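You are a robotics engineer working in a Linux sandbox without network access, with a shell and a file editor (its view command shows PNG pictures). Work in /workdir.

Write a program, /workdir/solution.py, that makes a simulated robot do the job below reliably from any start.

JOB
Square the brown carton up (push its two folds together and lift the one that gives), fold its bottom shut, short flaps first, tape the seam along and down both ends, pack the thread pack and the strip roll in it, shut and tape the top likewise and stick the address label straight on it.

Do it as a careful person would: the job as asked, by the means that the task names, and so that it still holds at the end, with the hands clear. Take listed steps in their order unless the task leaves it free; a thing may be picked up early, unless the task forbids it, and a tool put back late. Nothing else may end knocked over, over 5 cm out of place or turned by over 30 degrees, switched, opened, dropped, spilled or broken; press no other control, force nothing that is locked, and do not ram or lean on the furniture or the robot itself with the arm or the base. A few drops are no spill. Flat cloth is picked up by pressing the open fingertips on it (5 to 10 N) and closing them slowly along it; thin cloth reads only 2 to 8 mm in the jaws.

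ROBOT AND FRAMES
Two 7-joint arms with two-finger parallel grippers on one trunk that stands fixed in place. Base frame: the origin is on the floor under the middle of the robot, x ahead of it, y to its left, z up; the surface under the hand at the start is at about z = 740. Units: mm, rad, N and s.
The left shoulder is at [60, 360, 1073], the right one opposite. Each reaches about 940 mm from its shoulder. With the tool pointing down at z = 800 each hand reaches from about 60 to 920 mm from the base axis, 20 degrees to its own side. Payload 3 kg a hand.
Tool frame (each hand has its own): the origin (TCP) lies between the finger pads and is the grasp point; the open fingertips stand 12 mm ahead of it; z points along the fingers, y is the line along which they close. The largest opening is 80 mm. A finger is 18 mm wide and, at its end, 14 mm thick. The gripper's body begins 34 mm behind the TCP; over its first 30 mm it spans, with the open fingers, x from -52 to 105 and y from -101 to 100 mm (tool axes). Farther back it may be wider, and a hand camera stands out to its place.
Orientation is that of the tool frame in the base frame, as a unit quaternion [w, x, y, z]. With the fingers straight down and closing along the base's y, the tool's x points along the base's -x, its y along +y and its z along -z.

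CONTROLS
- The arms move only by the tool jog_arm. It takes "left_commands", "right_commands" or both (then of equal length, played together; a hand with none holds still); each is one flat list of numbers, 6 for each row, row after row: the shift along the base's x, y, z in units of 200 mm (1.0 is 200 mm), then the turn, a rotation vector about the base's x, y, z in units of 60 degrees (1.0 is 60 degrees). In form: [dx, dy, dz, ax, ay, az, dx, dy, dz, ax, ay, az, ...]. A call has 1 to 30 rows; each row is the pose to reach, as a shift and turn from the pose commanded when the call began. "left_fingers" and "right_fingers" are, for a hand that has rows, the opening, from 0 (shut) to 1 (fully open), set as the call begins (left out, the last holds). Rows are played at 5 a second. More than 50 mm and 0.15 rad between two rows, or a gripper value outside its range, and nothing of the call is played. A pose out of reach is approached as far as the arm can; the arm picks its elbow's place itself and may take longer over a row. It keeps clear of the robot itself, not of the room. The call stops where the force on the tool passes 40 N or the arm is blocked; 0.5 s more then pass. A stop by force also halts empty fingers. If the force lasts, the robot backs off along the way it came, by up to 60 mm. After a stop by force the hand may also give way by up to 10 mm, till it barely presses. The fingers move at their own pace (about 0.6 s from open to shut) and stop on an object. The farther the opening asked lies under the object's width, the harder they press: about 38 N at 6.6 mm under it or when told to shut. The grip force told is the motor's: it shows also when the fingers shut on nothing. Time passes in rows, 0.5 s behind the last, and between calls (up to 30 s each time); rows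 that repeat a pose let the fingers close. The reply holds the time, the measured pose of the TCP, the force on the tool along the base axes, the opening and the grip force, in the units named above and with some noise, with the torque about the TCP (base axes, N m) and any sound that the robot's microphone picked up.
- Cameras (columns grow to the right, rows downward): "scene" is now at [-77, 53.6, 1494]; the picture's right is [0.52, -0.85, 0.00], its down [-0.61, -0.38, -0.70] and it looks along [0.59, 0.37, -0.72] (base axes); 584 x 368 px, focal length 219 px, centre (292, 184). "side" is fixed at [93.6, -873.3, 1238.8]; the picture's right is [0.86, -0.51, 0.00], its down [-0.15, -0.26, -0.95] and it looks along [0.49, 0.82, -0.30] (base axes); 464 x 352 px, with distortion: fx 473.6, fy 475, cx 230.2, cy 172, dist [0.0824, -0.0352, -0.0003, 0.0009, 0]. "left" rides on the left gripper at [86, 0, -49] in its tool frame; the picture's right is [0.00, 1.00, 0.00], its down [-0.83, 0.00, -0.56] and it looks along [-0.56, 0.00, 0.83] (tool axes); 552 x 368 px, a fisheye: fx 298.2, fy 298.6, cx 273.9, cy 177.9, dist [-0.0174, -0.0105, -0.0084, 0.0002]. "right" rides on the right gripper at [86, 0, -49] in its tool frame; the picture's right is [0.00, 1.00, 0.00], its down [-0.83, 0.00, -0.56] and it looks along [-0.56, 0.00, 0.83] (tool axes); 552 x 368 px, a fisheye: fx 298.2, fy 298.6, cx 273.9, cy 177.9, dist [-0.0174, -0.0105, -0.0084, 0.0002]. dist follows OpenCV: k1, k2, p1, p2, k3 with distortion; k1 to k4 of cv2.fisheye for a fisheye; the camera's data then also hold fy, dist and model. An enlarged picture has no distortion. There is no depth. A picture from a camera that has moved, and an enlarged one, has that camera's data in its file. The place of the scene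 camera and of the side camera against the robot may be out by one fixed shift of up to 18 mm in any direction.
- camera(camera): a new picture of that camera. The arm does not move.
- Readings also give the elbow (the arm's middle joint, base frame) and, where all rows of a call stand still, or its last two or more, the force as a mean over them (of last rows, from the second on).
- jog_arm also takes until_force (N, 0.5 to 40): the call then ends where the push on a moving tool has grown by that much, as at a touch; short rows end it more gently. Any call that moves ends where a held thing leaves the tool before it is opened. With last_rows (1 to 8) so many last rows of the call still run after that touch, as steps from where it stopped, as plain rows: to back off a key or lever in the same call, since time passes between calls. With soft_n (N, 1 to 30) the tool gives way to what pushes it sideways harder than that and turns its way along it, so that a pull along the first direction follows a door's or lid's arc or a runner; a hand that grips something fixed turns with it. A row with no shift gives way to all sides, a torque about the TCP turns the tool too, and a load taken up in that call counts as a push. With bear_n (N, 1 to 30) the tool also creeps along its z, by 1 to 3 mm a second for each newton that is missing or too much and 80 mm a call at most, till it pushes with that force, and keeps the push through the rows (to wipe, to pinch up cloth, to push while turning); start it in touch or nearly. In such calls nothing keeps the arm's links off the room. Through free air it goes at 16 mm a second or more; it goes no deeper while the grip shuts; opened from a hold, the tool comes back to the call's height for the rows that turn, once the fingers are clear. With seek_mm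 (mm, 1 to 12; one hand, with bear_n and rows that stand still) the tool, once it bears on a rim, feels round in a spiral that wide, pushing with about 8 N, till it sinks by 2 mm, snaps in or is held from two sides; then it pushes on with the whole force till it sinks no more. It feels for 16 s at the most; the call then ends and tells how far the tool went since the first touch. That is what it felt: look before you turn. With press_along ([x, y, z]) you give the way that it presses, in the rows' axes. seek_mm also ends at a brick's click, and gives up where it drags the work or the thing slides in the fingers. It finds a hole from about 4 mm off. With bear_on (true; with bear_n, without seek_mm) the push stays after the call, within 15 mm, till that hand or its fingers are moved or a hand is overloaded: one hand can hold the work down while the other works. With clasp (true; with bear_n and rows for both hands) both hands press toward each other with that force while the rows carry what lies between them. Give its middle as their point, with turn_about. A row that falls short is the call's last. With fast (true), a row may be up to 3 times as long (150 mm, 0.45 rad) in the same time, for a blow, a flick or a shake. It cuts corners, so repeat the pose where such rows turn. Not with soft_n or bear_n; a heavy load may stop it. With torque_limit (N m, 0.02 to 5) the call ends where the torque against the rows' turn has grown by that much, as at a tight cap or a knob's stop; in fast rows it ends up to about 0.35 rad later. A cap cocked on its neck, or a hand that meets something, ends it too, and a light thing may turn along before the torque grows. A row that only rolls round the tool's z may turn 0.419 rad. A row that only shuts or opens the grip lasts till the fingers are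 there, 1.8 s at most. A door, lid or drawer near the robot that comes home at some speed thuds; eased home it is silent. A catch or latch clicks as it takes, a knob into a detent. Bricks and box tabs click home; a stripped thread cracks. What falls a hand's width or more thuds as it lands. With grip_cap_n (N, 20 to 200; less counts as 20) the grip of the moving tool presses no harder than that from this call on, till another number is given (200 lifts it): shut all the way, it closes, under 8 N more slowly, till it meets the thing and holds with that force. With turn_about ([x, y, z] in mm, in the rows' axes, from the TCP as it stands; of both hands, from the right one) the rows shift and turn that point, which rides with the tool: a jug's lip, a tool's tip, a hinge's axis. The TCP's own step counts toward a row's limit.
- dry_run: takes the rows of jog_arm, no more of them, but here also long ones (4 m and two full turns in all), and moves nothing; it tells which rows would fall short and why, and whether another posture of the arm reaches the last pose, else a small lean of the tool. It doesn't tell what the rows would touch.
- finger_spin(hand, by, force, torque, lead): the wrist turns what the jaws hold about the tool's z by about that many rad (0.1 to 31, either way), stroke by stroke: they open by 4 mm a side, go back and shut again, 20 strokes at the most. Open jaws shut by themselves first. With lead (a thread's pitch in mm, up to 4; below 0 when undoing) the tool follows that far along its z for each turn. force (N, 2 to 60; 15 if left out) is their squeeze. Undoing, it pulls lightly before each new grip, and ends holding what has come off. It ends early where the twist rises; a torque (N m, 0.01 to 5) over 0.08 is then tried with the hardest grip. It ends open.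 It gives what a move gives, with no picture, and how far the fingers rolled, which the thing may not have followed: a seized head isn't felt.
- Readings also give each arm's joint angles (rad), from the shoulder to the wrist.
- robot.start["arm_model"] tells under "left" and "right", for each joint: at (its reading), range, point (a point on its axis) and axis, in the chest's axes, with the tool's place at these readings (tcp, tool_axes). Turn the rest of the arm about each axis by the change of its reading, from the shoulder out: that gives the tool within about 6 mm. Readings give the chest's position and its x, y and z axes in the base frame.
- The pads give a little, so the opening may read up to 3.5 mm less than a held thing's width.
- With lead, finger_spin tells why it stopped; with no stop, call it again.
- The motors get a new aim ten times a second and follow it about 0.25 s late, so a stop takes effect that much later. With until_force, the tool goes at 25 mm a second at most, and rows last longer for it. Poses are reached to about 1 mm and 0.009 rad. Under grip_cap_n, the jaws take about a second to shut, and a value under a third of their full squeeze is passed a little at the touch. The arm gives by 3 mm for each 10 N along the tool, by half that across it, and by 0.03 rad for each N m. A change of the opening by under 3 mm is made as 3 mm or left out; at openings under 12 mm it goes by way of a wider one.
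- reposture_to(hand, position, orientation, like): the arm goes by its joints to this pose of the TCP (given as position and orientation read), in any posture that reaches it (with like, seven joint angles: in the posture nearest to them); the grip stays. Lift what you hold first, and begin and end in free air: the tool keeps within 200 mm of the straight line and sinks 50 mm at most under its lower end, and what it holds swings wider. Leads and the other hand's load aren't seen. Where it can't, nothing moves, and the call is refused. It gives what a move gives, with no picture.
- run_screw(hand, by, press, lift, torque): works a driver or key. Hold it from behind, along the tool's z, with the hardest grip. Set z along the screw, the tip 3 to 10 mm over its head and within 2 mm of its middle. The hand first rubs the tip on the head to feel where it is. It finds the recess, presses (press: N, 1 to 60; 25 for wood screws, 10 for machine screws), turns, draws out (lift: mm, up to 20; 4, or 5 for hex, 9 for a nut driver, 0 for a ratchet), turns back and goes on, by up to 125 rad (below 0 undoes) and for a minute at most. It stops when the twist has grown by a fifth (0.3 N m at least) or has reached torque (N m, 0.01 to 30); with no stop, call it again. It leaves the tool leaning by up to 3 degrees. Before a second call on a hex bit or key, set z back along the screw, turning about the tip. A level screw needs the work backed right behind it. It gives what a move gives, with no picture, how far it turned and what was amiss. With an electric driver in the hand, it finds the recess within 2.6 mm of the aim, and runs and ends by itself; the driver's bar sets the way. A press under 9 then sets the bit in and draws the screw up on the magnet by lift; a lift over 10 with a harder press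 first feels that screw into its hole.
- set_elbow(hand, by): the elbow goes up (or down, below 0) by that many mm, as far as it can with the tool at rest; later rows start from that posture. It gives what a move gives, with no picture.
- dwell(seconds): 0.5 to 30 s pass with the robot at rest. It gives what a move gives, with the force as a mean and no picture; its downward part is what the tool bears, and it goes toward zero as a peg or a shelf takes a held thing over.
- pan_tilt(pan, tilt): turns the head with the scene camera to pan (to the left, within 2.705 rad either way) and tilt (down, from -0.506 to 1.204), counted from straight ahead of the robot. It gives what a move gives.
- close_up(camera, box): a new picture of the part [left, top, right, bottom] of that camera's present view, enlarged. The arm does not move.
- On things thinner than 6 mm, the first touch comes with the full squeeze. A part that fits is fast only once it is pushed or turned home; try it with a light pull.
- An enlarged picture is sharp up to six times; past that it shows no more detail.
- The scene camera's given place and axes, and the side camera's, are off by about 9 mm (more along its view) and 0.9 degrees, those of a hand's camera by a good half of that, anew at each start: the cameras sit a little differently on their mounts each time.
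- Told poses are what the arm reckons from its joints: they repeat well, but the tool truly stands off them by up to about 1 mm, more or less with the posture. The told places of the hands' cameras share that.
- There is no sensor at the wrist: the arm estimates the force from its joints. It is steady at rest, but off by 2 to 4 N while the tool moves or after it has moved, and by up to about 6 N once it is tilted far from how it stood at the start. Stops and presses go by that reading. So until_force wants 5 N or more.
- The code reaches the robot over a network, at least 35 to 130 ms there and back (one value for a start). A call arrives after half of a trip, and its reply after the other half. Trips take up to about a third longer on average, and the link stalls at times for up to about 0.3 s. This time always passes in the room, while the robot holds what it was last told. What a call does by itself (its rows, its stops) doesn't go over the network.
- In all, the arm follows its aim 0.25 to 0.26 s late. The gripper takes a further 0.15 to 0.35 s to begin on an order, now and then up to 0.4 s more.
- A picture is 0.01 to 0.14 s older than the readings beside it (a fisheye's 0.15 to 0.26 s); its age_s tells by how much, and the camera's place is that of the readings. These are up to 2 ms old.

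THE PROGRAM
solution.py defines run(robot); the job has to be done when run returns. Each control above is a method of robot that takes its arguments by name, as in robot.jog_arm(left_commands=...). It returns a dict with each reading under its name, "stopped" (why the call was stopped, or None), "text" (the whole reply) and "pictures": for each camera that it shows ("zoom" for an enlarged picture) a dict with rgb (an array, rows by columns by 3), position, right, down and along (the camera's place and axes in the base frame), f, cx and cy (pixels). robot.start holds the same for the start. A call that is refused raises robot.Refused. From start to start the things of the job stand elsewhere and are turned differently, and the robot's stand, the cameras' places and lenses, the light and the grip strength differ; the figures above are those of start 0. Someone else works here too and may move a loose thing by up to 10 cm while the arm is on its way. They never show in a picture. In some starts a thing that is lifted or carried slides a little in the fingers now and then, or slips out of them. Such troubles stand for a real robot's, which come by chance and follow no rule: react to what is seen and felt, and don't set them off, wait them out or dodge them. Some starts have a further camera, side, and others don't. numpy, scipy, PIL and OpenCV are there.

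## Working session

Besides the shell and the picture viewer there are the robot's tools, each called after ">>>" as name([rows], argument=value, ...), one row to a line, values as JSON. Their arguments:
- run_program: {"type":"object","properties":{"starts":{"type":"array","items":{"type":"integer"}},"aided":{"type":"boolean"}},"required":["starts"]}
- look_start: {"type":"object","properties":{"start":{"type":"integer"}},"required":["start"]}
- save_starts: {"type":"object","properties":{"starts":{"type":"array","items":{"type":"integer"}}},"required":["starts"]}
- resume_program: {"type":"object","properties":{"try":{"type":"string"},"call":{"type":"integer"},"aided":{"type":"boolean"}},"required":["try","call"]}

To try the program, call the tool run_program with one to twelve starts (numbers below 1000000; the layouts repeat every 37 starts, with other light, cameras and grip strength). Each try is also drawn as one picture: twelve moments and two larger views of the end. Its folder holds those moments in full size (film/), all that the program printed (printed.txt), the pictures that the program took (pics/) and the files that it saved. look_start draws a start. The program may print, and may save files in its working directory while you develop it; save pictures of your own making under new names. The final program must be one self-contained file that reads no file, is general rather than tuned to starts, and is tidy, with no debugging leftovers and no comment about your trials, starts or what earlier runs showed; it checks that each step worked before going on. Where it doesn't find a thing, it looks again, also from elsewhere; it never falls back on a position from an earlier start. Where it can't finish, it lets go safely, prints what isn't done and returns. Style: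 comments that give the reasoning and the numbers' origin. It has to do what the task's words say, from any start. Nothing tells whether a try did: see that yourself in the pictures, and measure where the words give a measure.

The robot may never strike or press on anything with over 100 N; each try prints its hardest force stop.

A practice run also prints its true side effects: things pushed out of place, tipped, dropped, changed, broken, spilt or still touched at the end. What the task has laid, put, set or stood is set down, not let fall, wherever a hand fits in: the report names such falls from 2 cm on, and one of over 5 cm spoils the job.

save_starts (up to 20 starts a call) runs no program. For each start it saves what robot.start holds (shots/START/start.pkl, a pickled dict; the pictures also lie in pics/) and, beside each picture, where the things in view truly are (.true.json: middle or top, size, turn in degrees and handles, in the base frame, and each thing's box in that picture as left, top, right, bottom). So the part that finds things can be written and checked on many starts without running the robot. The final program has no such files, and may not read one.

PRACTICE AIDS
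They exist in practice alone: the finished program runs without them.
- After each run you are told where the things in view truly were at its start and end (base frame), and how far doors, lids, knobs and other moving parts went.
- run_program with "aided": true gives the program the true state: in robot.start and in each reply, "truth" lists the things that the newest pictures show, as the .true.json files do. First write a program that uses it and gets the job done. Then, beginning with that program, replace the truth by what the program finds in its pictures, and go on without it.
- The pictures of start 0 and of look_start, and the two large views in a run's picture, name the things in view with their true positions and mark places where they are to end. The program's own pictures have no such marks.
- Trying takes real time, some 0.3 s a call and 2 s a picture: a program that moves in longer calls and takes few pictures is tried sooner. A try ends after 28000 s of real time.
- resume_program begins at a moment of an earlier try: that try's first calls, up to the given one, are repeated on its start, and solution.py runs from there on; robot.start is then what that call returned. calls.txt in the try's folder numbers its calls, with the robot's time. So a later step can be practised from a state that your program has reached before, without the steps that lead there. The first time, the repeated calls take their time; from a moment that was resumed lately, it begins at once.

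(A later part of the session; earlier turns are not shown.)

View /tmp/m.png

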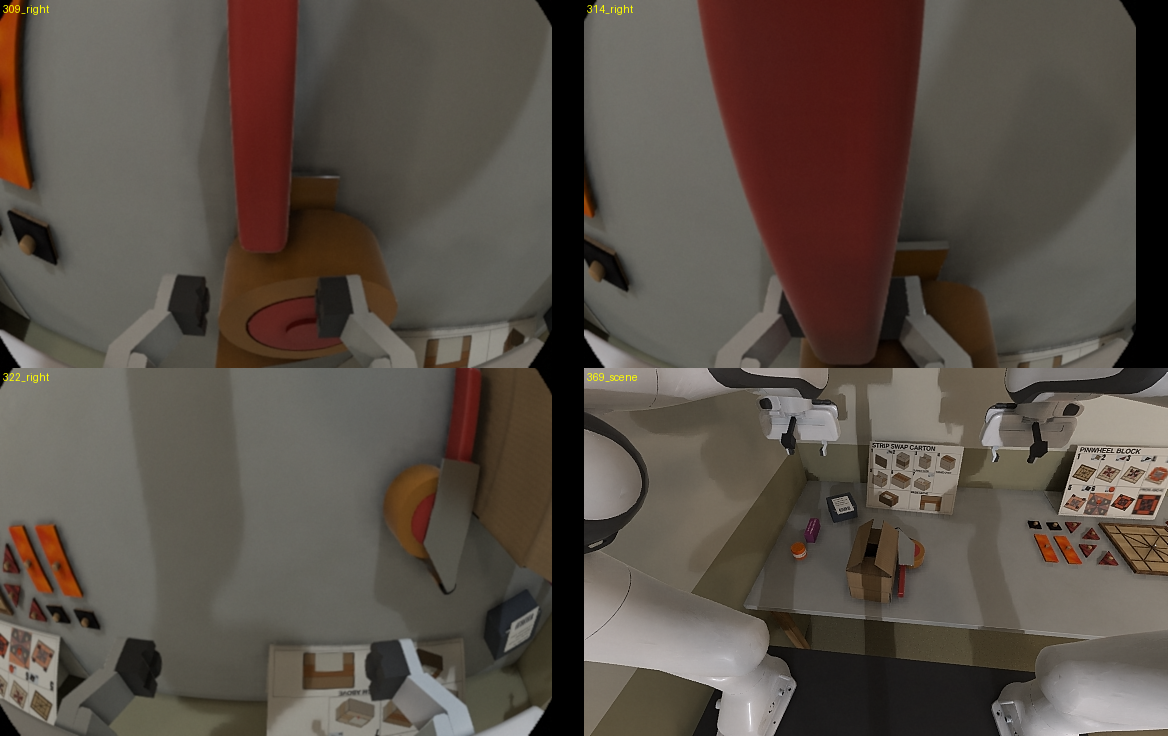

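```bash
cd /workdir; ls; wc -l src/*.py; cat src/a_geom.py src/b_vision.py src/c_things.py
```

```text
dev
pics
runs
shots
solution.py
src
start0
   59 src/a_geom.py
  197 src/b_vision.py
   72 src/c_things.py
  229 src/d_arms.py
   41 src/e_plan.py
  869 src/f_job.py
 1467 total
import cv2
import numpy as np
from scipy.spatial.transform import Rotation

# Lengths are in mm and angles in degrees throughout, except for joint angles (rad).
TABLE = 740.0
X, Y, Z = np.eye(3)
LEFT, RIGHT = "left", "right"
SIDES = ((LEFT, 1), (RIGHT, -1))


class Trouble(Exception):
    """A step that did not work."""


# ---------------------------------------------------------------- geometry

def vec(*values):
    return np.array(values, float)


def unit(v):
    return np.asarray(v, float) / np.linalg.norm(v)


def sin(angle):
    return np.sin(np.radians(angle))


def cos(angle):
    return np.cos(np.radians(angle))


def wrap(angle, period=360):
    return (angle + period / 2) % period - period / 2


def rot(axis, angle):
    return Rotation.from_rotvec(unit(axis) * np.radians(angle)).as_matrix()


def down(yaw=0):
    """Fingers straight down; at yaw 0 they close along y and the camera is on the robot's side."""
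    return rot(Z, yaw) @ np.diag([-1.0, 1.0, -1.0])


def placed(points, place):
    """Points given in a thing's own axes, for the thing at place = (x, y, yaw)."""
    c, s = cos(place[2]), sin(place[2])
    return np.asarray(points, float) @ vec([c, s, 0], [-s, c, 0], [0, 0, 1]) + vec(place[0], place[1], 0)


def block(xs, ys, zs):
    return np.array([(x, y, z) for x in xs for y in ys for z in zs], float)


def drum(x, y, radius, zs):
    return np.array([(x + radius * cos(a), y + radius * sin(a), z) for a in range(0, 360, 15) for z in zs])


# ---------------------------------------------------------------- seeing

class Camera:
    """What is learnt about one camera: the table's tint in it, and the error of its mount."""

    def __init__(self):
        self.tint = None
        self.mount = np.zeros(6)    # shift (mm) and turn (degrees) in the camera's own axes


class View:
    """A picture, with its colours counted from the grey of the table, which takes out the cast."""

    def __init__(self, picture, camera, opening=None):
        self.data, self.camera = picture, camera
        self.position = vec(*picture["position"])
        self.axes = np.column_stack([picture[k] for k in ("right", "down", "along")])
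        rgb = cv2.GaussianBlur(picture["rgb"].astype(np.float32), (0, 0), 0.8) + 4    # 4 calms black
        red, green, blue = np.log(rgb).transpose(2, 0, 1)
        rows, columns = np.indices(red.shape)
        self.usable = np.ones(red.shape, np.float32)
        if opening is not None:     # a hand's picture has black corners, and its fingers from row 245 on
            aside = np.abs(columns - picture["cx"])
            self.usable[(rows > 245) & ((aside > 1.1 * opening) | (rows > 320))] = 0
            self.usable[np.hypot(aside, rows - picture["cy"]) > 290] = 0
        colours = np.dstack([red - green, blue - green, np.log(rgb.mean(2))])
        top = self.from_above(np.dstack([colours, self.usable]), grid((340, 900), (-450, 450), 8), TABLE)
        table = top[top[..., 3] > 0.99][:, :3]
        if camera.tint is None:
            camera.tint = np.median(table[:, :2], axis=0)
        grey = table[np.abs(table[:, :2] - camera.tint).max(1) < 0.12, 2]
        level = np.median(grey if len(grey) > 50 else colours[..., 2])
        self.red, self.blue, self.light = (colours - (*camera.tint, level)).astype(np.float32).transpose(2, 0, 1)

    def seen_from(self, points):
        """Points in the camera's axes."""
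        mount = self.camera.mount
        return ((points - self.position) @ self.axes - mount[:3]) @ Rotation.from_rotvec(
            np.radians(mount[3:])).as_matrix()

    def pixels(self, points):
        x, y, z = np.moveaxis(self.seen_from(points), -1, 0)
        d = self.data
        if d.get("model") == "fisheye":
            r = np.hypot(x, y) + 1e-9
            t = np.minimum(np.arctan2(r, z), 1.3)
            scale = t * np.polyval([*d["dist"][::-1], 1], t * t) / r
        else:
            scale = 1 / np.maximum(z, 1)
        return np.stack([d["cx"] + d["f"] * x * scale, d["cy"] + d.get("fy", d["f"]) * y * scale], -1)

    def from_above(self, image, cells, height):
        """The image as it lies on a level plane; zero where the camera doesn't see."""
        return sample(image, self.pixels(np.dstack([cells, np.full(cells.shape[:2], height)])))

    def likeness(self, colour):
        """From -1 (not that colour) to 1; 0 where the picture can't tell."""
        return np.clip(np.min(colour(self), axis=0), -1, 1) * self.usable


def grid(xs, ys, pitch):
    return np.dstack(np.meshgrid(np.arange(*xs, pitch), np.arange(*ys, pitch), indexing="ij")).astype(float)


def sample(image, pixels):
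    pixels = np.clip(pixels, -9, 9999).astype(np.float32)
    return cv2.remap(image.astype(np.float32), pixels[..., 0], pixels[..., 1], cv2.INTER_LINEAR)


# Each limit lies about half way between the thing's (red, blue) and what surrounds it: table (0, 0),
# card (0.2, -0.3), the gun's red (0.95, -0.1), its tape (0.37, -0.65), pack (0.7, 0.55), roll (0.7, -1.5).
def brown(v):
    return (v.red - 0.10) / 0.05, (v.red - v.blue - 0.27) / 0.1, (0.55 - v.red) / 0.05


def card(v):
    """Brown, or the pale brown (0.09, -0.1) of an upright face that catches the light."""
    return ((v.red - 0.05) / 0.04, (v.red - v.blue - np.interp(v.light, (-0.6, -0.25), (0.27, 0.14))) / 0.1,
            (0.55 - v.red) / 0.05)


def red(v):
    return (v.red + 0.35 * v.blue - 0.50) / 0.1, (0.25 - v.blue) / 0.1, (v.blue + 0.7) / 0.1


def purple(v):
    return (v.red - 0.30) / 0.1, (v.blue - 0.22) / 0.1


def orange(v):
    return (v.red - 0.42) / 0.1, (-0.65 - v.blue) / 0.1


def white(v):
    """The label against its feeder (0.35 and -0.9 in light), with the print wiped out."""
    return (cv2.morphologyEx(v.light, cv2.MORPH_CLOSE, np.ones((5, 5))) + 0.2) / 0.15,


def paper(v):
    """The label against the carton too."""
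    return *white(v), (0.09 - v.red) / 0.04


def search(view, colour, solids, around, reach, yaws):
    """Slides the thing's silhouette over a top view: the place that is most its colour inside and least
    so in a rim around. Gives that place and a mark that is 1 for a perfect match."""
    pitch = 3
    height = np.mean([s[:, 2].mean() for s in solids])
    half = int(2 * np.abs(np.vstack(solids)[:, :2]).max() / pitch) + 12
    pad = reach + half * pitch
    cells = grid(*[(c - p, c + p) for c, p in zip(around[:2], np.broadcast_to(pad, 2))], pitch)
    top = view.from_above(view.likeness(colour), cells, height)
    eye, best = view.position, (None, -np.inf)
    for yaw in yaws:
        inside = np.zeros((2 * half + 1,) * 2, np.uint8)
        for solid in solids:
            rays = placed(solid, (*around[:2], yaw)) - eye
            flat = (eye + rays * (height - eye[2]) / rays[:, 2:])[:, :2] - around[:2]
            cv2.fillConvexPoly(inside, cv2.convexHull(np.rint(flat[:, ::-1] / pitch + half).astype(np.int32)), 1)
        rim = cv2.dilate(inside, np.ones((9, 9))) - inside
        marks = cv2.matchTemplate(top, np.float32(inside / inside.sum() - rim / rim.sum()) / 2, cv2.TM_CCORR)
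        i, j = np.unravel_index(marks.argmax(), marks.shape)
        if marks[i, j] > best[1]:
            best = vec(*cells[i + half, j + half], yaw), marks[i, j]
    return best


def outline(view, solids):
    """Points on the silhouette of several convex solids, as weights on their stacked corners, with the
    silhouette's outward direction in the picture."""
    corners = np.vstack(solids)
    local = view.seen_from(corners)
    flat = local[:, :2] / np.maximum(local[:, 2:], 1)
    hulls, first = [], 0
    for solid in solids:
        hulls.append(first + cv2.convexHull(np.float32(flat[first:first + len(solid)] * 1000),
                                            returnPoints=False)[:, 0])
        first += len(solid)
    start, end = np.concatenate(hulls), np.concatenate([np.roll(h, -1) for h in hulls])
    count = np.ceil(np.linalg.norm(flat[end] - flat[start], axis=1) * view.data["f"] / 4).astype(int).clip(1, 80)
    share = np.concatenate([(np.arange(n) + 0.5) / n for n in count])[:, None]
    start, end = np.repeat(start, count), np.repeat(end, count)
    weights = np.eye(len(corners))[start] * (1 - share) + np.eye(len(corners))[end] * share

    def outward(along):
        return along[:, ::-1] * (1, -1) / (np.linalg.norm(along, axis=1, keepdims=True) + 1e-12)

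    points = weights @ local
    beyond = points[:, :2] / np.maximum(points[:, 2:], 1) + outward(flat[end] - flat[start]) * 3 / view.data["f"]
    free = points[:, 2] > 20
    for hull in hulls:
        normals = outward(flat[np.roll(hull, -1)] - flat[hull])
        free &= (beyond @ normals.T - (flat[hull] * normals).sum(1)).max(1) > 0
    points = weights @ corners
    normals = outward(view.pixels(points + 0.01 * (corners[end] - corners[start])) - view.pixels(points))
    free &= sample(view.usable, view.pixels(points)[None])[0] > 0.99
    return weights[free], normals[free]


def fit(views, colour, shape, guess, doubt, spans=(16, 12, 8, 5, 4, 4)):
    """Bends the numbers in `guess` till the silhouette of shape(numbers) lies on the colour's edges in all
    views; `doubt` is how far each may be off. Gives them and the share of the outline that matches."""
    maps = [view.likeness(colour) for view in views]
    numbers, doubt, share = np.array(guess, float), np.array(doubt, float), 0.0
    for span in spans:
        solids, edges, total = shape(numbers), [], 0
        offsets = np.arange(-span, span + 0.1, 0.25)
        for view, likeness in zip(views, maps):
            weights, normals = outline(view, solids)
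            if len(weights):
                pixels = view.pixels(weights @ np.vstack(solids))
                # Summed up from inside to outside, the likeness peaks on the edge.
                sums = sample(likeness, pixels[:, None] + normals[:, None] * offsets[:, None]).cumsum(1)
                found = (sums.max(1) - sums[:, 0] > 3) & (sums.max(1) - sums[:, -1] > 3)
                target = (pixels * normals).sum(1) + offsets[sums.argmax(1)] + 0.125
                edges.append((view, weights[found], normals[found], target[found]))
                total += len(weights)

        def misses(values):
            corners = np.vstack(shape(values))
            return np.concatenate([(v.pixels(w @ corners) * n).sum(1) - t for v, w, n, t in edges] or [[]])

        for _ in range(3):
            miss = misses(numbers)
            slopes = np.column_stack([(misses(numbers + 0.01 * e) - miss) / 0.01 for e in np.eye(len(numbers))])
            # Neighbouring points err alike, so each counts a tenth; far-off ones count less still.
            trust = 0.1 / (1 + (miss / (span / 4)) ** 2)
            numbers = numbers - np.linalg.solve(slopes.T * trust @ slopes + np.diag(doubt ** -2),
                                                slopes.T * trust @ miss + (numbers - guess) / doubt ** 2)
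        share = (np.abs(misses(numbers)) < 2).sum() / max(total, 30)
    return numbers, share


def rigid(solids):
    return lambda place: [placed(s, place) for s in solids]


# ---------------------------------------------------------------- the things

class Lie:
    """One way in which a thing may lie: its solids (z from the floor), the yaws to try when looking for it,
    and the width that the jaws read when the TCP is at the height `grip`."""

    def __init__(self, solids, yaws, width=None, grip=None):
        self.solids, self.yaws, self.width, self.grip = solids, yaws, width, grip


class Thing:
    """What to look for: its colour, the hand that looks at it from `back` before and `above` over it, and
    its lies: first the usual one, then any that it may fall into."""

    def __init__(self, name, colour, hand, back, above, *lies):
        self.name, self.colour, self.hand, self.back, self.lies = name, colour, hand, back, lies
        self.solids = lies[0].solids
        self.top = max(s[:, 2].max() for s in self.solids)
        self.look_height = self.top + above


ANY_YAW = range(-90, 90, 5)
# At yaw 0 the flat carton's folds lie left and right, and its bottom flaps point at the robot. It has
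# two layers, each a long wall (200, flaps out to 116) and a short one (140, flaps out to 112).
FLAT = Thing("carton", brown, LEFT, 114, 290, Lie(
    [block((-116, 116), (-170, 30), (749, 752.5)), block((-112, 112), (30, 170), (744, 749)),
     block((-116, 116), (-30, 170), (740, 743.5)), block((-112, 112), (-170, -30), (742, 746))], ANY_YAW))
# The goods are held by their top 14 mm, as the hand's body doesn't fit into the carton.
PACK = Thing("thread pack", purple, LEFT, 35, 190,
             Lie([block((-52.5, 52.5), (-19, 19), (740, 790))], ANY_YAW, 37, 788),
             Lie([block((-52.5, 52.5), (-25, 25), (740, 778))], ANY_YAW, 49, 777))
# Of the roll, the orange parts beside its paper band.
ROLL = Thing("strip roll", orange, LEFT, 35, 190,
             Lie([drum(0, 0, 26.7, (774, 790))], [0], 52.4, 788),
             Lie([drum(0, 0, 26.7, ends) @ rot(X, 90) + 766.7 * Z for ends in ((-25, -9), (9, 25))], ANY_YAW, 49, 786))
# Of the gun, its red handle and hub, about the place where the handle is gripped.
GUN = Thing("tape gun", red, RIGHT, 60, 220,
            Lie([block((-114, 17), (-10.5, 10.5), (757, 783)), drum(71.5, 26.5, 36.5, (797, 799))], ANY_YAW, 22, 770))
LABEL = Thing("address label", white, LEFT, 50, 170, Lie([block((-57, 57), (-38, 38), (814.5, 815))], range(-60, 61, 5)))
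THINGS = (FLAT, PACK, ROLL, GUN, LABEL)
GUN_BODY = [block((-116, 10), (-11, 11), (740, 781)), drum(69, 26, 57, (740, 798)), block((60, 192), (-52, 0), (740, 798))]
FEEDER = [block((-57, 86), (-60, 60), (740, 815))]

CARD, SLOT = 3.5, 3     # the card's thickness, and what a flap is narrower than its wall on each side
HALF_LONG, HALF_WIDE = 100 + CARD, 70 + CARD      # the squared carton's outside
LONG_HINGE, SHORT_HINGE, FLAP = 46, 42, 70      # hinges from the middle of the walls, and a flap's length
ON_FLAPS, ON_BOTTOM = 856.0, 787.75     # height of that middle, bottom up on open flaps and upright


def opened(angle, upper, lower):
    """The opened carton about its middle, the seam along x, with this angle between its walls and its
    flaps (two short, two long) at those angles: 0 is in line with the wall and 90 is shut."""
    walls, flaps, short_side = [], [], 70 * vec(cos(angle), sin(angle), 0)
    for i, (middle, way, half, hinge) in enumerate(((100 * X, angle - 90, 70, SHORT_HINGE), (-100 * X, angle + 90, 70, SHORT_HINGE),
                                                    (short_side, 90, 100, LONG_HINGE), (-short_side, -90, 100, LONG_HINGE))):
        walls.append(placed(block((0, CARD), (-half, half), (-hinge, hinge)), (*middle[:2], way)))
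        for bend, mirror in ((upper[i], 1), (lower[i], -1)):
            flap = block((-CARD / 2, CARD / 2), (SLOT - half, half - SLOT), (0, FLAP)) @ rot(Y, bend) + vec(CARD / 2, 0, hinge)
            flaps.append(placed(flap * (1, 1, mirror), (*middle[:2], way)))
    return [np.vstack(walls), *flaps]


def standing(middle, place, flaps):
    """The carton on its open top flaps or on its shut bottom, by the height of its middle."""
    return [placed(s + middle * Z, place) for s in opened(90, flaps, [0 if middle == ON_FLAPS else 90] * 4)]


def tube(place, angle):
    """The carton on its front wall, the side walls at this angle to the table."""
    middle = vec(0, -70 * cos(angle), TABLE + CARD + 70 * sin(angle))
    return [placed(s @ vec(-Y, Z, -X) + middle, place) for s in opened(angle, [0] * 4, [0] * 4)]
```

```bash
cd /workdir; cat src/d_arms.py src/e_plan.py
```

```text
# ---------------------------------------------------------------- moving

def mirrored(pose):
    """The right hand's twin of a pose of the left hand."""
    flip = np.diag([1.0, -1.0, 1.0])
    return flip @ pose[0], flip @ pose[1] @ flip


def pair(pose):
    return {LEFT: pose, RIGHT: mirrored(pose)}


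class Arms:
    """The robot's controls in terms of poses: (position, rotation matrix), either of which may be None
    to keep it. With `at`, poses are given in the axes of a thing that stands at that place."""

    def __init__(self, robot):
        self.robot, self.now, self.heard = robot, dict(robot.start), ""
        self.aim = {hand: self.pose(hand) for hand, _ in SIDES}

    def call(self, name, **arguments):
        reply = getattr(self.robot, name)(**arguments)
        self.now.update(reply)
        self.heard += "".join(line for line in reply["text"].splitlines() if line.startswith("heard"))
        return reply

    def pose(self, hand):
        w, x, y, z = self.now[hand + "_orientation"]
        return vec(*self.now[hand + "_position"]), Rotation.from_quat([x, y, z, w]).as_matrix()

    def opening(self, hand):
        return self.now[hand + "_opening"]

    def force(self, hand):
        return vec(*self.now[hand + "_force"])

    @staticmethod
    def absolute(pose, at, last):
        return (last[0] if pose[0] is None else placed(pose[0], at),
                last[1] if pose[1] is None else rot(Z, at[2]) @ pose[1])

    def move(self, *waypoints, at=(0, 0, 0), step=40, turn=8, hold=0, fingers=None, **options):
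        """Moves straight through the waypoints ({hand: pose}) by at most `step` and `turn` a row, and
        waits `hold` rows. True if a touch that was asked for ended it."""
        hands = [hand for hand, _ in SIDES if any(hand in w for w in waypoints)]
        rows = [{hand: self.aim[hand] for hand in hands}]
        for waypoint in waypoints:
            ways = {}
            for hand, (p, r) in rows[-1].items():
                to_p, to_r = self.absolute(waypoint.get(hand, (None, None)), at, (p, r))
                ways[hand] = p, r, to_p - p, Rotation.from_matrix(to_r @ r.T).as_rotvec()
            count = max(1, int(np.ceil(max(max(np.linalg.norm(shift) / step, np.degrees(np.linalg.norm(spin)) / turn)
                                           for _, _, shift, spin in ways.values()) - 1e-6)))
            rows += [{hand: (p + shift * k, Rotation.from_rotvec(spin * k).as_matrix() @ r)
                      for hand, (p, r, shift, spin) in ways.items()} for k in np.arange(1, count + 1) / count]
        rows = rows[1:] + rows[-1:] * hold
        if fingers is not None:
            options.update({hand + "_fingers": min(fingers / 80, 1) for hand in hands})
        for part in np.array_split(np.array(rows), np.ceil(len(rows) / 30)):
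            for hand in hands:
                p0, r0 = self.aim[hand]
                options[hand + "_commands"] = [float(v) for p, r in (row[hand] for row in part) for v in (
                    *(p - p0) / 200, *Rotation.from_matrix(r @ r0.T).as_rotvec() / (np.pi / 3))]
            reply = self.call("jog_arm", **options)
            self.aim.update(part[-1])
            if reply["stopped"]:
                self.aim = {hand: self.pose(hand) for hand, _ in SIDES}
                if "as much as was asked" in reply["stopped"]:
                    return True
                raise Trouble(reply["stopped"])
            for hand in hands:
                if "out of reach" in reply["text"] and np.linalg.norm(self.pose(hand)[0] - self.aim[hand][0]) > 5:
                    self.aim[hand] = self.pose(hand)
                    raise Trouble(f"the {hand} hand doesn't reach its pose")
        return False

    def go(self, hand, *poses, **options):
        return self.move(*({hand: pose} for pose in poses), **options)

    def shift(self, hands, by, **options):
        return self.move({hand: (self.aim[hand][0] + by, None) for hand in hands}, **options)

    def rise(self, hands, height):
        ways = {hand: (vec(*self.aim[hand][0][:2], height), None) for hand in hands if self.aim[hand][0][2] < height - 1}
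        if ways:
            self.move(ways)

    def grip(self, hand, opening, **options):
        self.go(hand, (None, None), fingers=opening, hold=4, **options)
        return self.opening(hand)

    def solve(self, hand, pose, like):
        """The joint angles for this pose that Newton's method reaches from those in `like`."""
        model, angles = self.now["arm_model"][hand], vec(*like)
        for _ in range(25):
            turn, origin, points, axes = np.eye(3), vec(*self.now["chest position"]), [], []
            for point, axis, change in zip(model["point"], model["axis"], angles - model["at"]):
                points.append(turn @ point + origin)
                axes.append(turn @ axis)
                spin = rot(axis, np.degrees(change))
                origin, turn = origin + turn @ (point - spin @ point), turn @ spin
            tcp = turn @ model["tcp"] + origin
            miss = np.r_[(pose[0] - tcp) / 1000, Rotation.from_matrix(pose[1] @ model["tool_axes"] @ turn.T).as_rotvec()]
            slopes = np.hstack([np.cross(axes, tcp - points) / 1000, axes]).T
            step = slopes.T @ np.linalg.solve(slopes @ slopes.T + 1e-4 * np.eye(6), miss)
            angles = np.clip(angles + step / max(1, np.abs(step).max() / 0.4), *np.transpose(model["range"]))
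        return angles.tolist()

    def swing(self, hand, pose, like, at=(0, 0, 0)):
        """Goes by the joints. The posture is given exactly, which leaves the arm no choice of elbow."""
        position, turn = pose = self.absolute(pose, at, self.aim[hand])
        x, y, z, w = Rotation.from_matrix(turn).as_quat().tolist()
        reply = self.call("reposture_to", hand=hand, position=position.tolist(), orientation=[w, x, y, z],
                          like=self.solve(hand, pose, like))
        self.aim[hand] = pose
        if reply["stopped"]:
            self.aim = {hand: self.pose(hand) for hand, _ in SIDES}
            raise Trouble(reply["stopped"])

    def hover(self, hand, position, yaw=0):
        """Swings to there with the fingers down. Straight moves that turn the hand, or that raise the upper arm
        through the vertical, carry the elbow outward, and the wall is near. So the shoulder stays square,
        or turns inward where the upper arm leans ahead (from 560 out at z = 1040, nearer when lower)."""
        side = dict(SIDES)[hand]
        across, ahead = 360 - side * position[1], position[0] - 60
        inward = np.arctan2(across, ahead)
        shoulder = max(inward + 0.2, 0) * (np.hypot(across, ahead) > 560 + 0.7 * (position[2] - 1040))
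        try:
            self.swing(hand, (position, down(yaw)), [shoulder, 0, inward - shoulder, 2.2, 0, 1, inward + side * np.radians(yaw)])
        except self.robot.Refused:      # a swing needs more room beside the other arm than a straight move
            self.go(hand, (position, down(yaw)))


# Postures (the same numbers serve either arm). All keep the elbow in, as there is a wall on the left.
PUSHING = [0.1, -0.12, -0.1, 2.71, 0.6, 0.65, -2.1]
CLASPING = [0.18, 0.3, 0.01, 2.6, 1.97, 1.18, -0.59]
TIPPING = [0.14, 0.44, -0.03, 2.5, 2.0, 1.5, -1.4]
FOLDING = [0.1, 0.4, 0.0, 2.4, 1.6, 1.3, 0.3]
TAPING = [0.45, 1.0, -0.4, 1.3, 2.0, 1.57, 1.4]
PEELING = [-0.06, 0.64, 0.33, 1.9, -2.04, 0.69, 0.45]


# ---------------------------------------------------------------- poses of the hands at the carton
# A fingertip ends 12 beyond the TCP and is 18 wide, hence the 12s and 9s.

def from_hinge(across, height):
    """A point of the carton's cross-section while it is pushed open, from the left hinge of its bottom wall."""
    return vec(0, 100 - across, TABLE + 3.5 + height)


def pusher(angle, press, lift, lean):
    """The left hand against the foot of the left wall, leaning away so that the wall misses its body."""
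    finger, side = vec(sin(lean), -cos(lean)), vec(cos(lean), sin(lean))
    height = -2.5 + 12 * cos(lean) + 9 * sin(lean)
    tip, body = vec(0, height) + 9 * side + 12 * finger, vec(0, height) + 50 * side - 45 * finger
    by_tip = -tip[0] - 3.5 * sin(angle) - np.tan(np.radians(lean)) * min(tip[1], 0)
    by_body = (vec(-sin(angle), cos(angle)) @ body - 3.5) / sin(angle)
    return from_hinge(min(by_tip, by_body) + press, height + lift), rot(X, -lean) @ down(-90)


def lifter(angle, press, lift=0):
    """The right hand with the edge of its fingertips in the groove of the right fold, which rises as the
    carton opens. Flat, it must push on the upper layer alone: a push on the lower one holds the carton shut."""
    lean = np.interp(angle, (10, 50), (25, 0))
    edge = vec(200, lift + np.interp(angle, (10, 30), (1.3, 0))) + (140 - press) * vec(cos(angle), sin(angle))
    tcp = edge + 12 * vec(sin(lean), cos(lean)) + 9 * vec(cos(lean), -sin(lean))
    return from_hinge(*tcp), rot(X, lean) @ down(90)


def bender(angle, press, gap):
    """The right hand astride that fold, 50 open: one fingertip on the top wall, one at the side wall."""
    square, lean = min(angle, 90), np.interp(angle, (100, 125), (15, 0))
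    height = 140 * sin(square) + 3.5 + gap - 50 * sin(15)
    fold = vec(200 + 140 * cos(square) + 3.5 * sin(square), 140 * sin(square) - 3.5 * cos(square))
    across = max(fold[0] - (fold[1] - height) * np.tan(np.radians(15)), 200 + (3.5 + height * cos(square)) / sin(square))
    upper = (vec(across - press, height) + 50 * vec(-cos(15), sin(15))
             + 140 * vec(cos(angle) - cos(square), sin(angle) - sin(square)))
    tcp = upper - 25 * vec(-cos(lean), sin(lean)) + 12 * vec(sin(lean), cos(lean))
    return from_hinge(*tcp), rot(X, lean) @ down()


def slanted(out, height, slant):
    """Both hands from the sides, fingertips at this place, `slant` off the vertical, cameras on top."""
    turn = rot(X, -slant) @ down(90)
    return pair((vec(0, out, height) - 12 * turn[:, 2], turn))


def at_long_flaps(middle, out, up, slant):
    return slanted(71.75 + out, middle + LONG_HINGE + up, slant)


def spreading(angle):
    """Fingertips (out, up from the hinge), slanted by 45, that bend a long flap outward by this angle:
    first the finger's side leads the flap's edge, then its tip takes over, 50 from the hinge."""
    along, normal = vec(sin(angle), cos(angle)), vec(-cos(angle), sin(angle))
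    if angle < 45:
        return (FLAP * along + 1.75 * normal - np.interp(angle, (0, 45), (13, 20)) * vec(sin(45), cos(45))
                - 9 * vec(cos(45), -sin(45)))
    return 50 * along + (1.75 + 9 * cos(angle - 45)) * normal


def folding(angle, reach=50):
    """Fingertips, slanted by 70, that hold a long flap at this angle from outside."""
    along, normal = vec(-sin(angle), cos(angle)), vec(cos(angle), sin(angle))
    if angle < -70:
        return FLAP * along + 1.75 * normal - (FLAP - reach) * vec(sin(70), cos(70)) + 9 * vec(cos(70), -sin(70))
    return reach * along + (1.75 + 9 * abs(cos(angle + 70))) * normal


def peeling(skew):
    """Fingers that dip by 38 towards the label's end, `skew` off its length, closing on its faces."""
    ahead, up = rot(Y, 38) @ X, rot(Y, 38) @ Z
    finger = rot(up, skew) @ ahead
    return np.column_stack([np.cross(up, finger), up, finger])


ROLLER = (178.0, 37.5)      # the gun's roller from the grip: along the handle, and across it


def gun_pose(roller, lean, length=ROLLER[0], force=np.zeros(3)):
    """The right hand's pose that puts the gun's roller there, the handle leaning towards the robot by
    `lean`. Arm and grip give by 0.3 mm/N and 0.04 rad/N m, so the pose lies deeper by what `force` takes."""
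    handle = vec(sin(lean), 0, -cos(lean))
    turn = np.column_stack([-handle, np.cross(-Y, handle), Y])
    lever = -turn @ vec(length, ROLLER[1], 0)
    return (roller - lever - 0.3 * force,
            Rotation.from_rotvec(-0.04 * np.cross(lever, force) / 1000).as_matrix() @ turn)


# ---------------------------------------------------------------- room on the table

PITCH = 4
CELLS = grid((200, 1000), (-520, 700), PITCH)


def footprint(solids, places):
    mask = np.zeros(CELLS.shape[:2], np.uint8)
    for place in places:
        for solid in solids:
            corners = np.rint((placed(solid, place)[:, :2] - CELLS[0, 0]) / PITCH).astype(np.int32)
            cv2.fillConvexPoly(mask, cv2.convexHull(corners[:, ::-1].copy()), 1)
    return mask > 0


def distance(mask):
    return PITCH * cv2.distanceTransform(np.uint8(~mask), cv2.DIST_L2, 5).clip(0, 1000)


def along(route):
    return [a + (b - a) * k for a, b in zip(route, route[1:]) for k in np.linspace(0, 1, 12)]


def drag_route(start, goal, obstacles):
    """Slide first, round a corner that keeps the flat carton clear of the obstacles, then turn."""
    room, unturned = distance(obstacles), vec(*goal[:2], start[2])

    def merit(corner):
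        gaps = [min(room[footprint(FLAT.solids, [p])].min(), 30) for p in along([start, corner, unturned])]
        return np.mean(gaps) + 3 * min(gaps) - (np.linalg.norm(corner - start) + np.linalg.norm(unturned - corner)) / 100

    corners = [start + (unturned - start) * (a, b, 0) for a, b in ((0.5, 0.5), (0.6, 0.1), (1, 0), (0.1, 0.6), (0, 1))]
    return [start, max(corners, key=merit), unturned, goal]


def hand_solids(opening):
    """Seen from above at yaw 0: the open fingers, and the body with its camera."""
    return ([block((-9, 9), (side * opening / 2, side * (opening / 2 + 20)), (0,)) for side in (1, -1)],
            [block((-31, 31), (-101, 101), (0,)), block((-105, 52), (-20, 20), (0,))])
```

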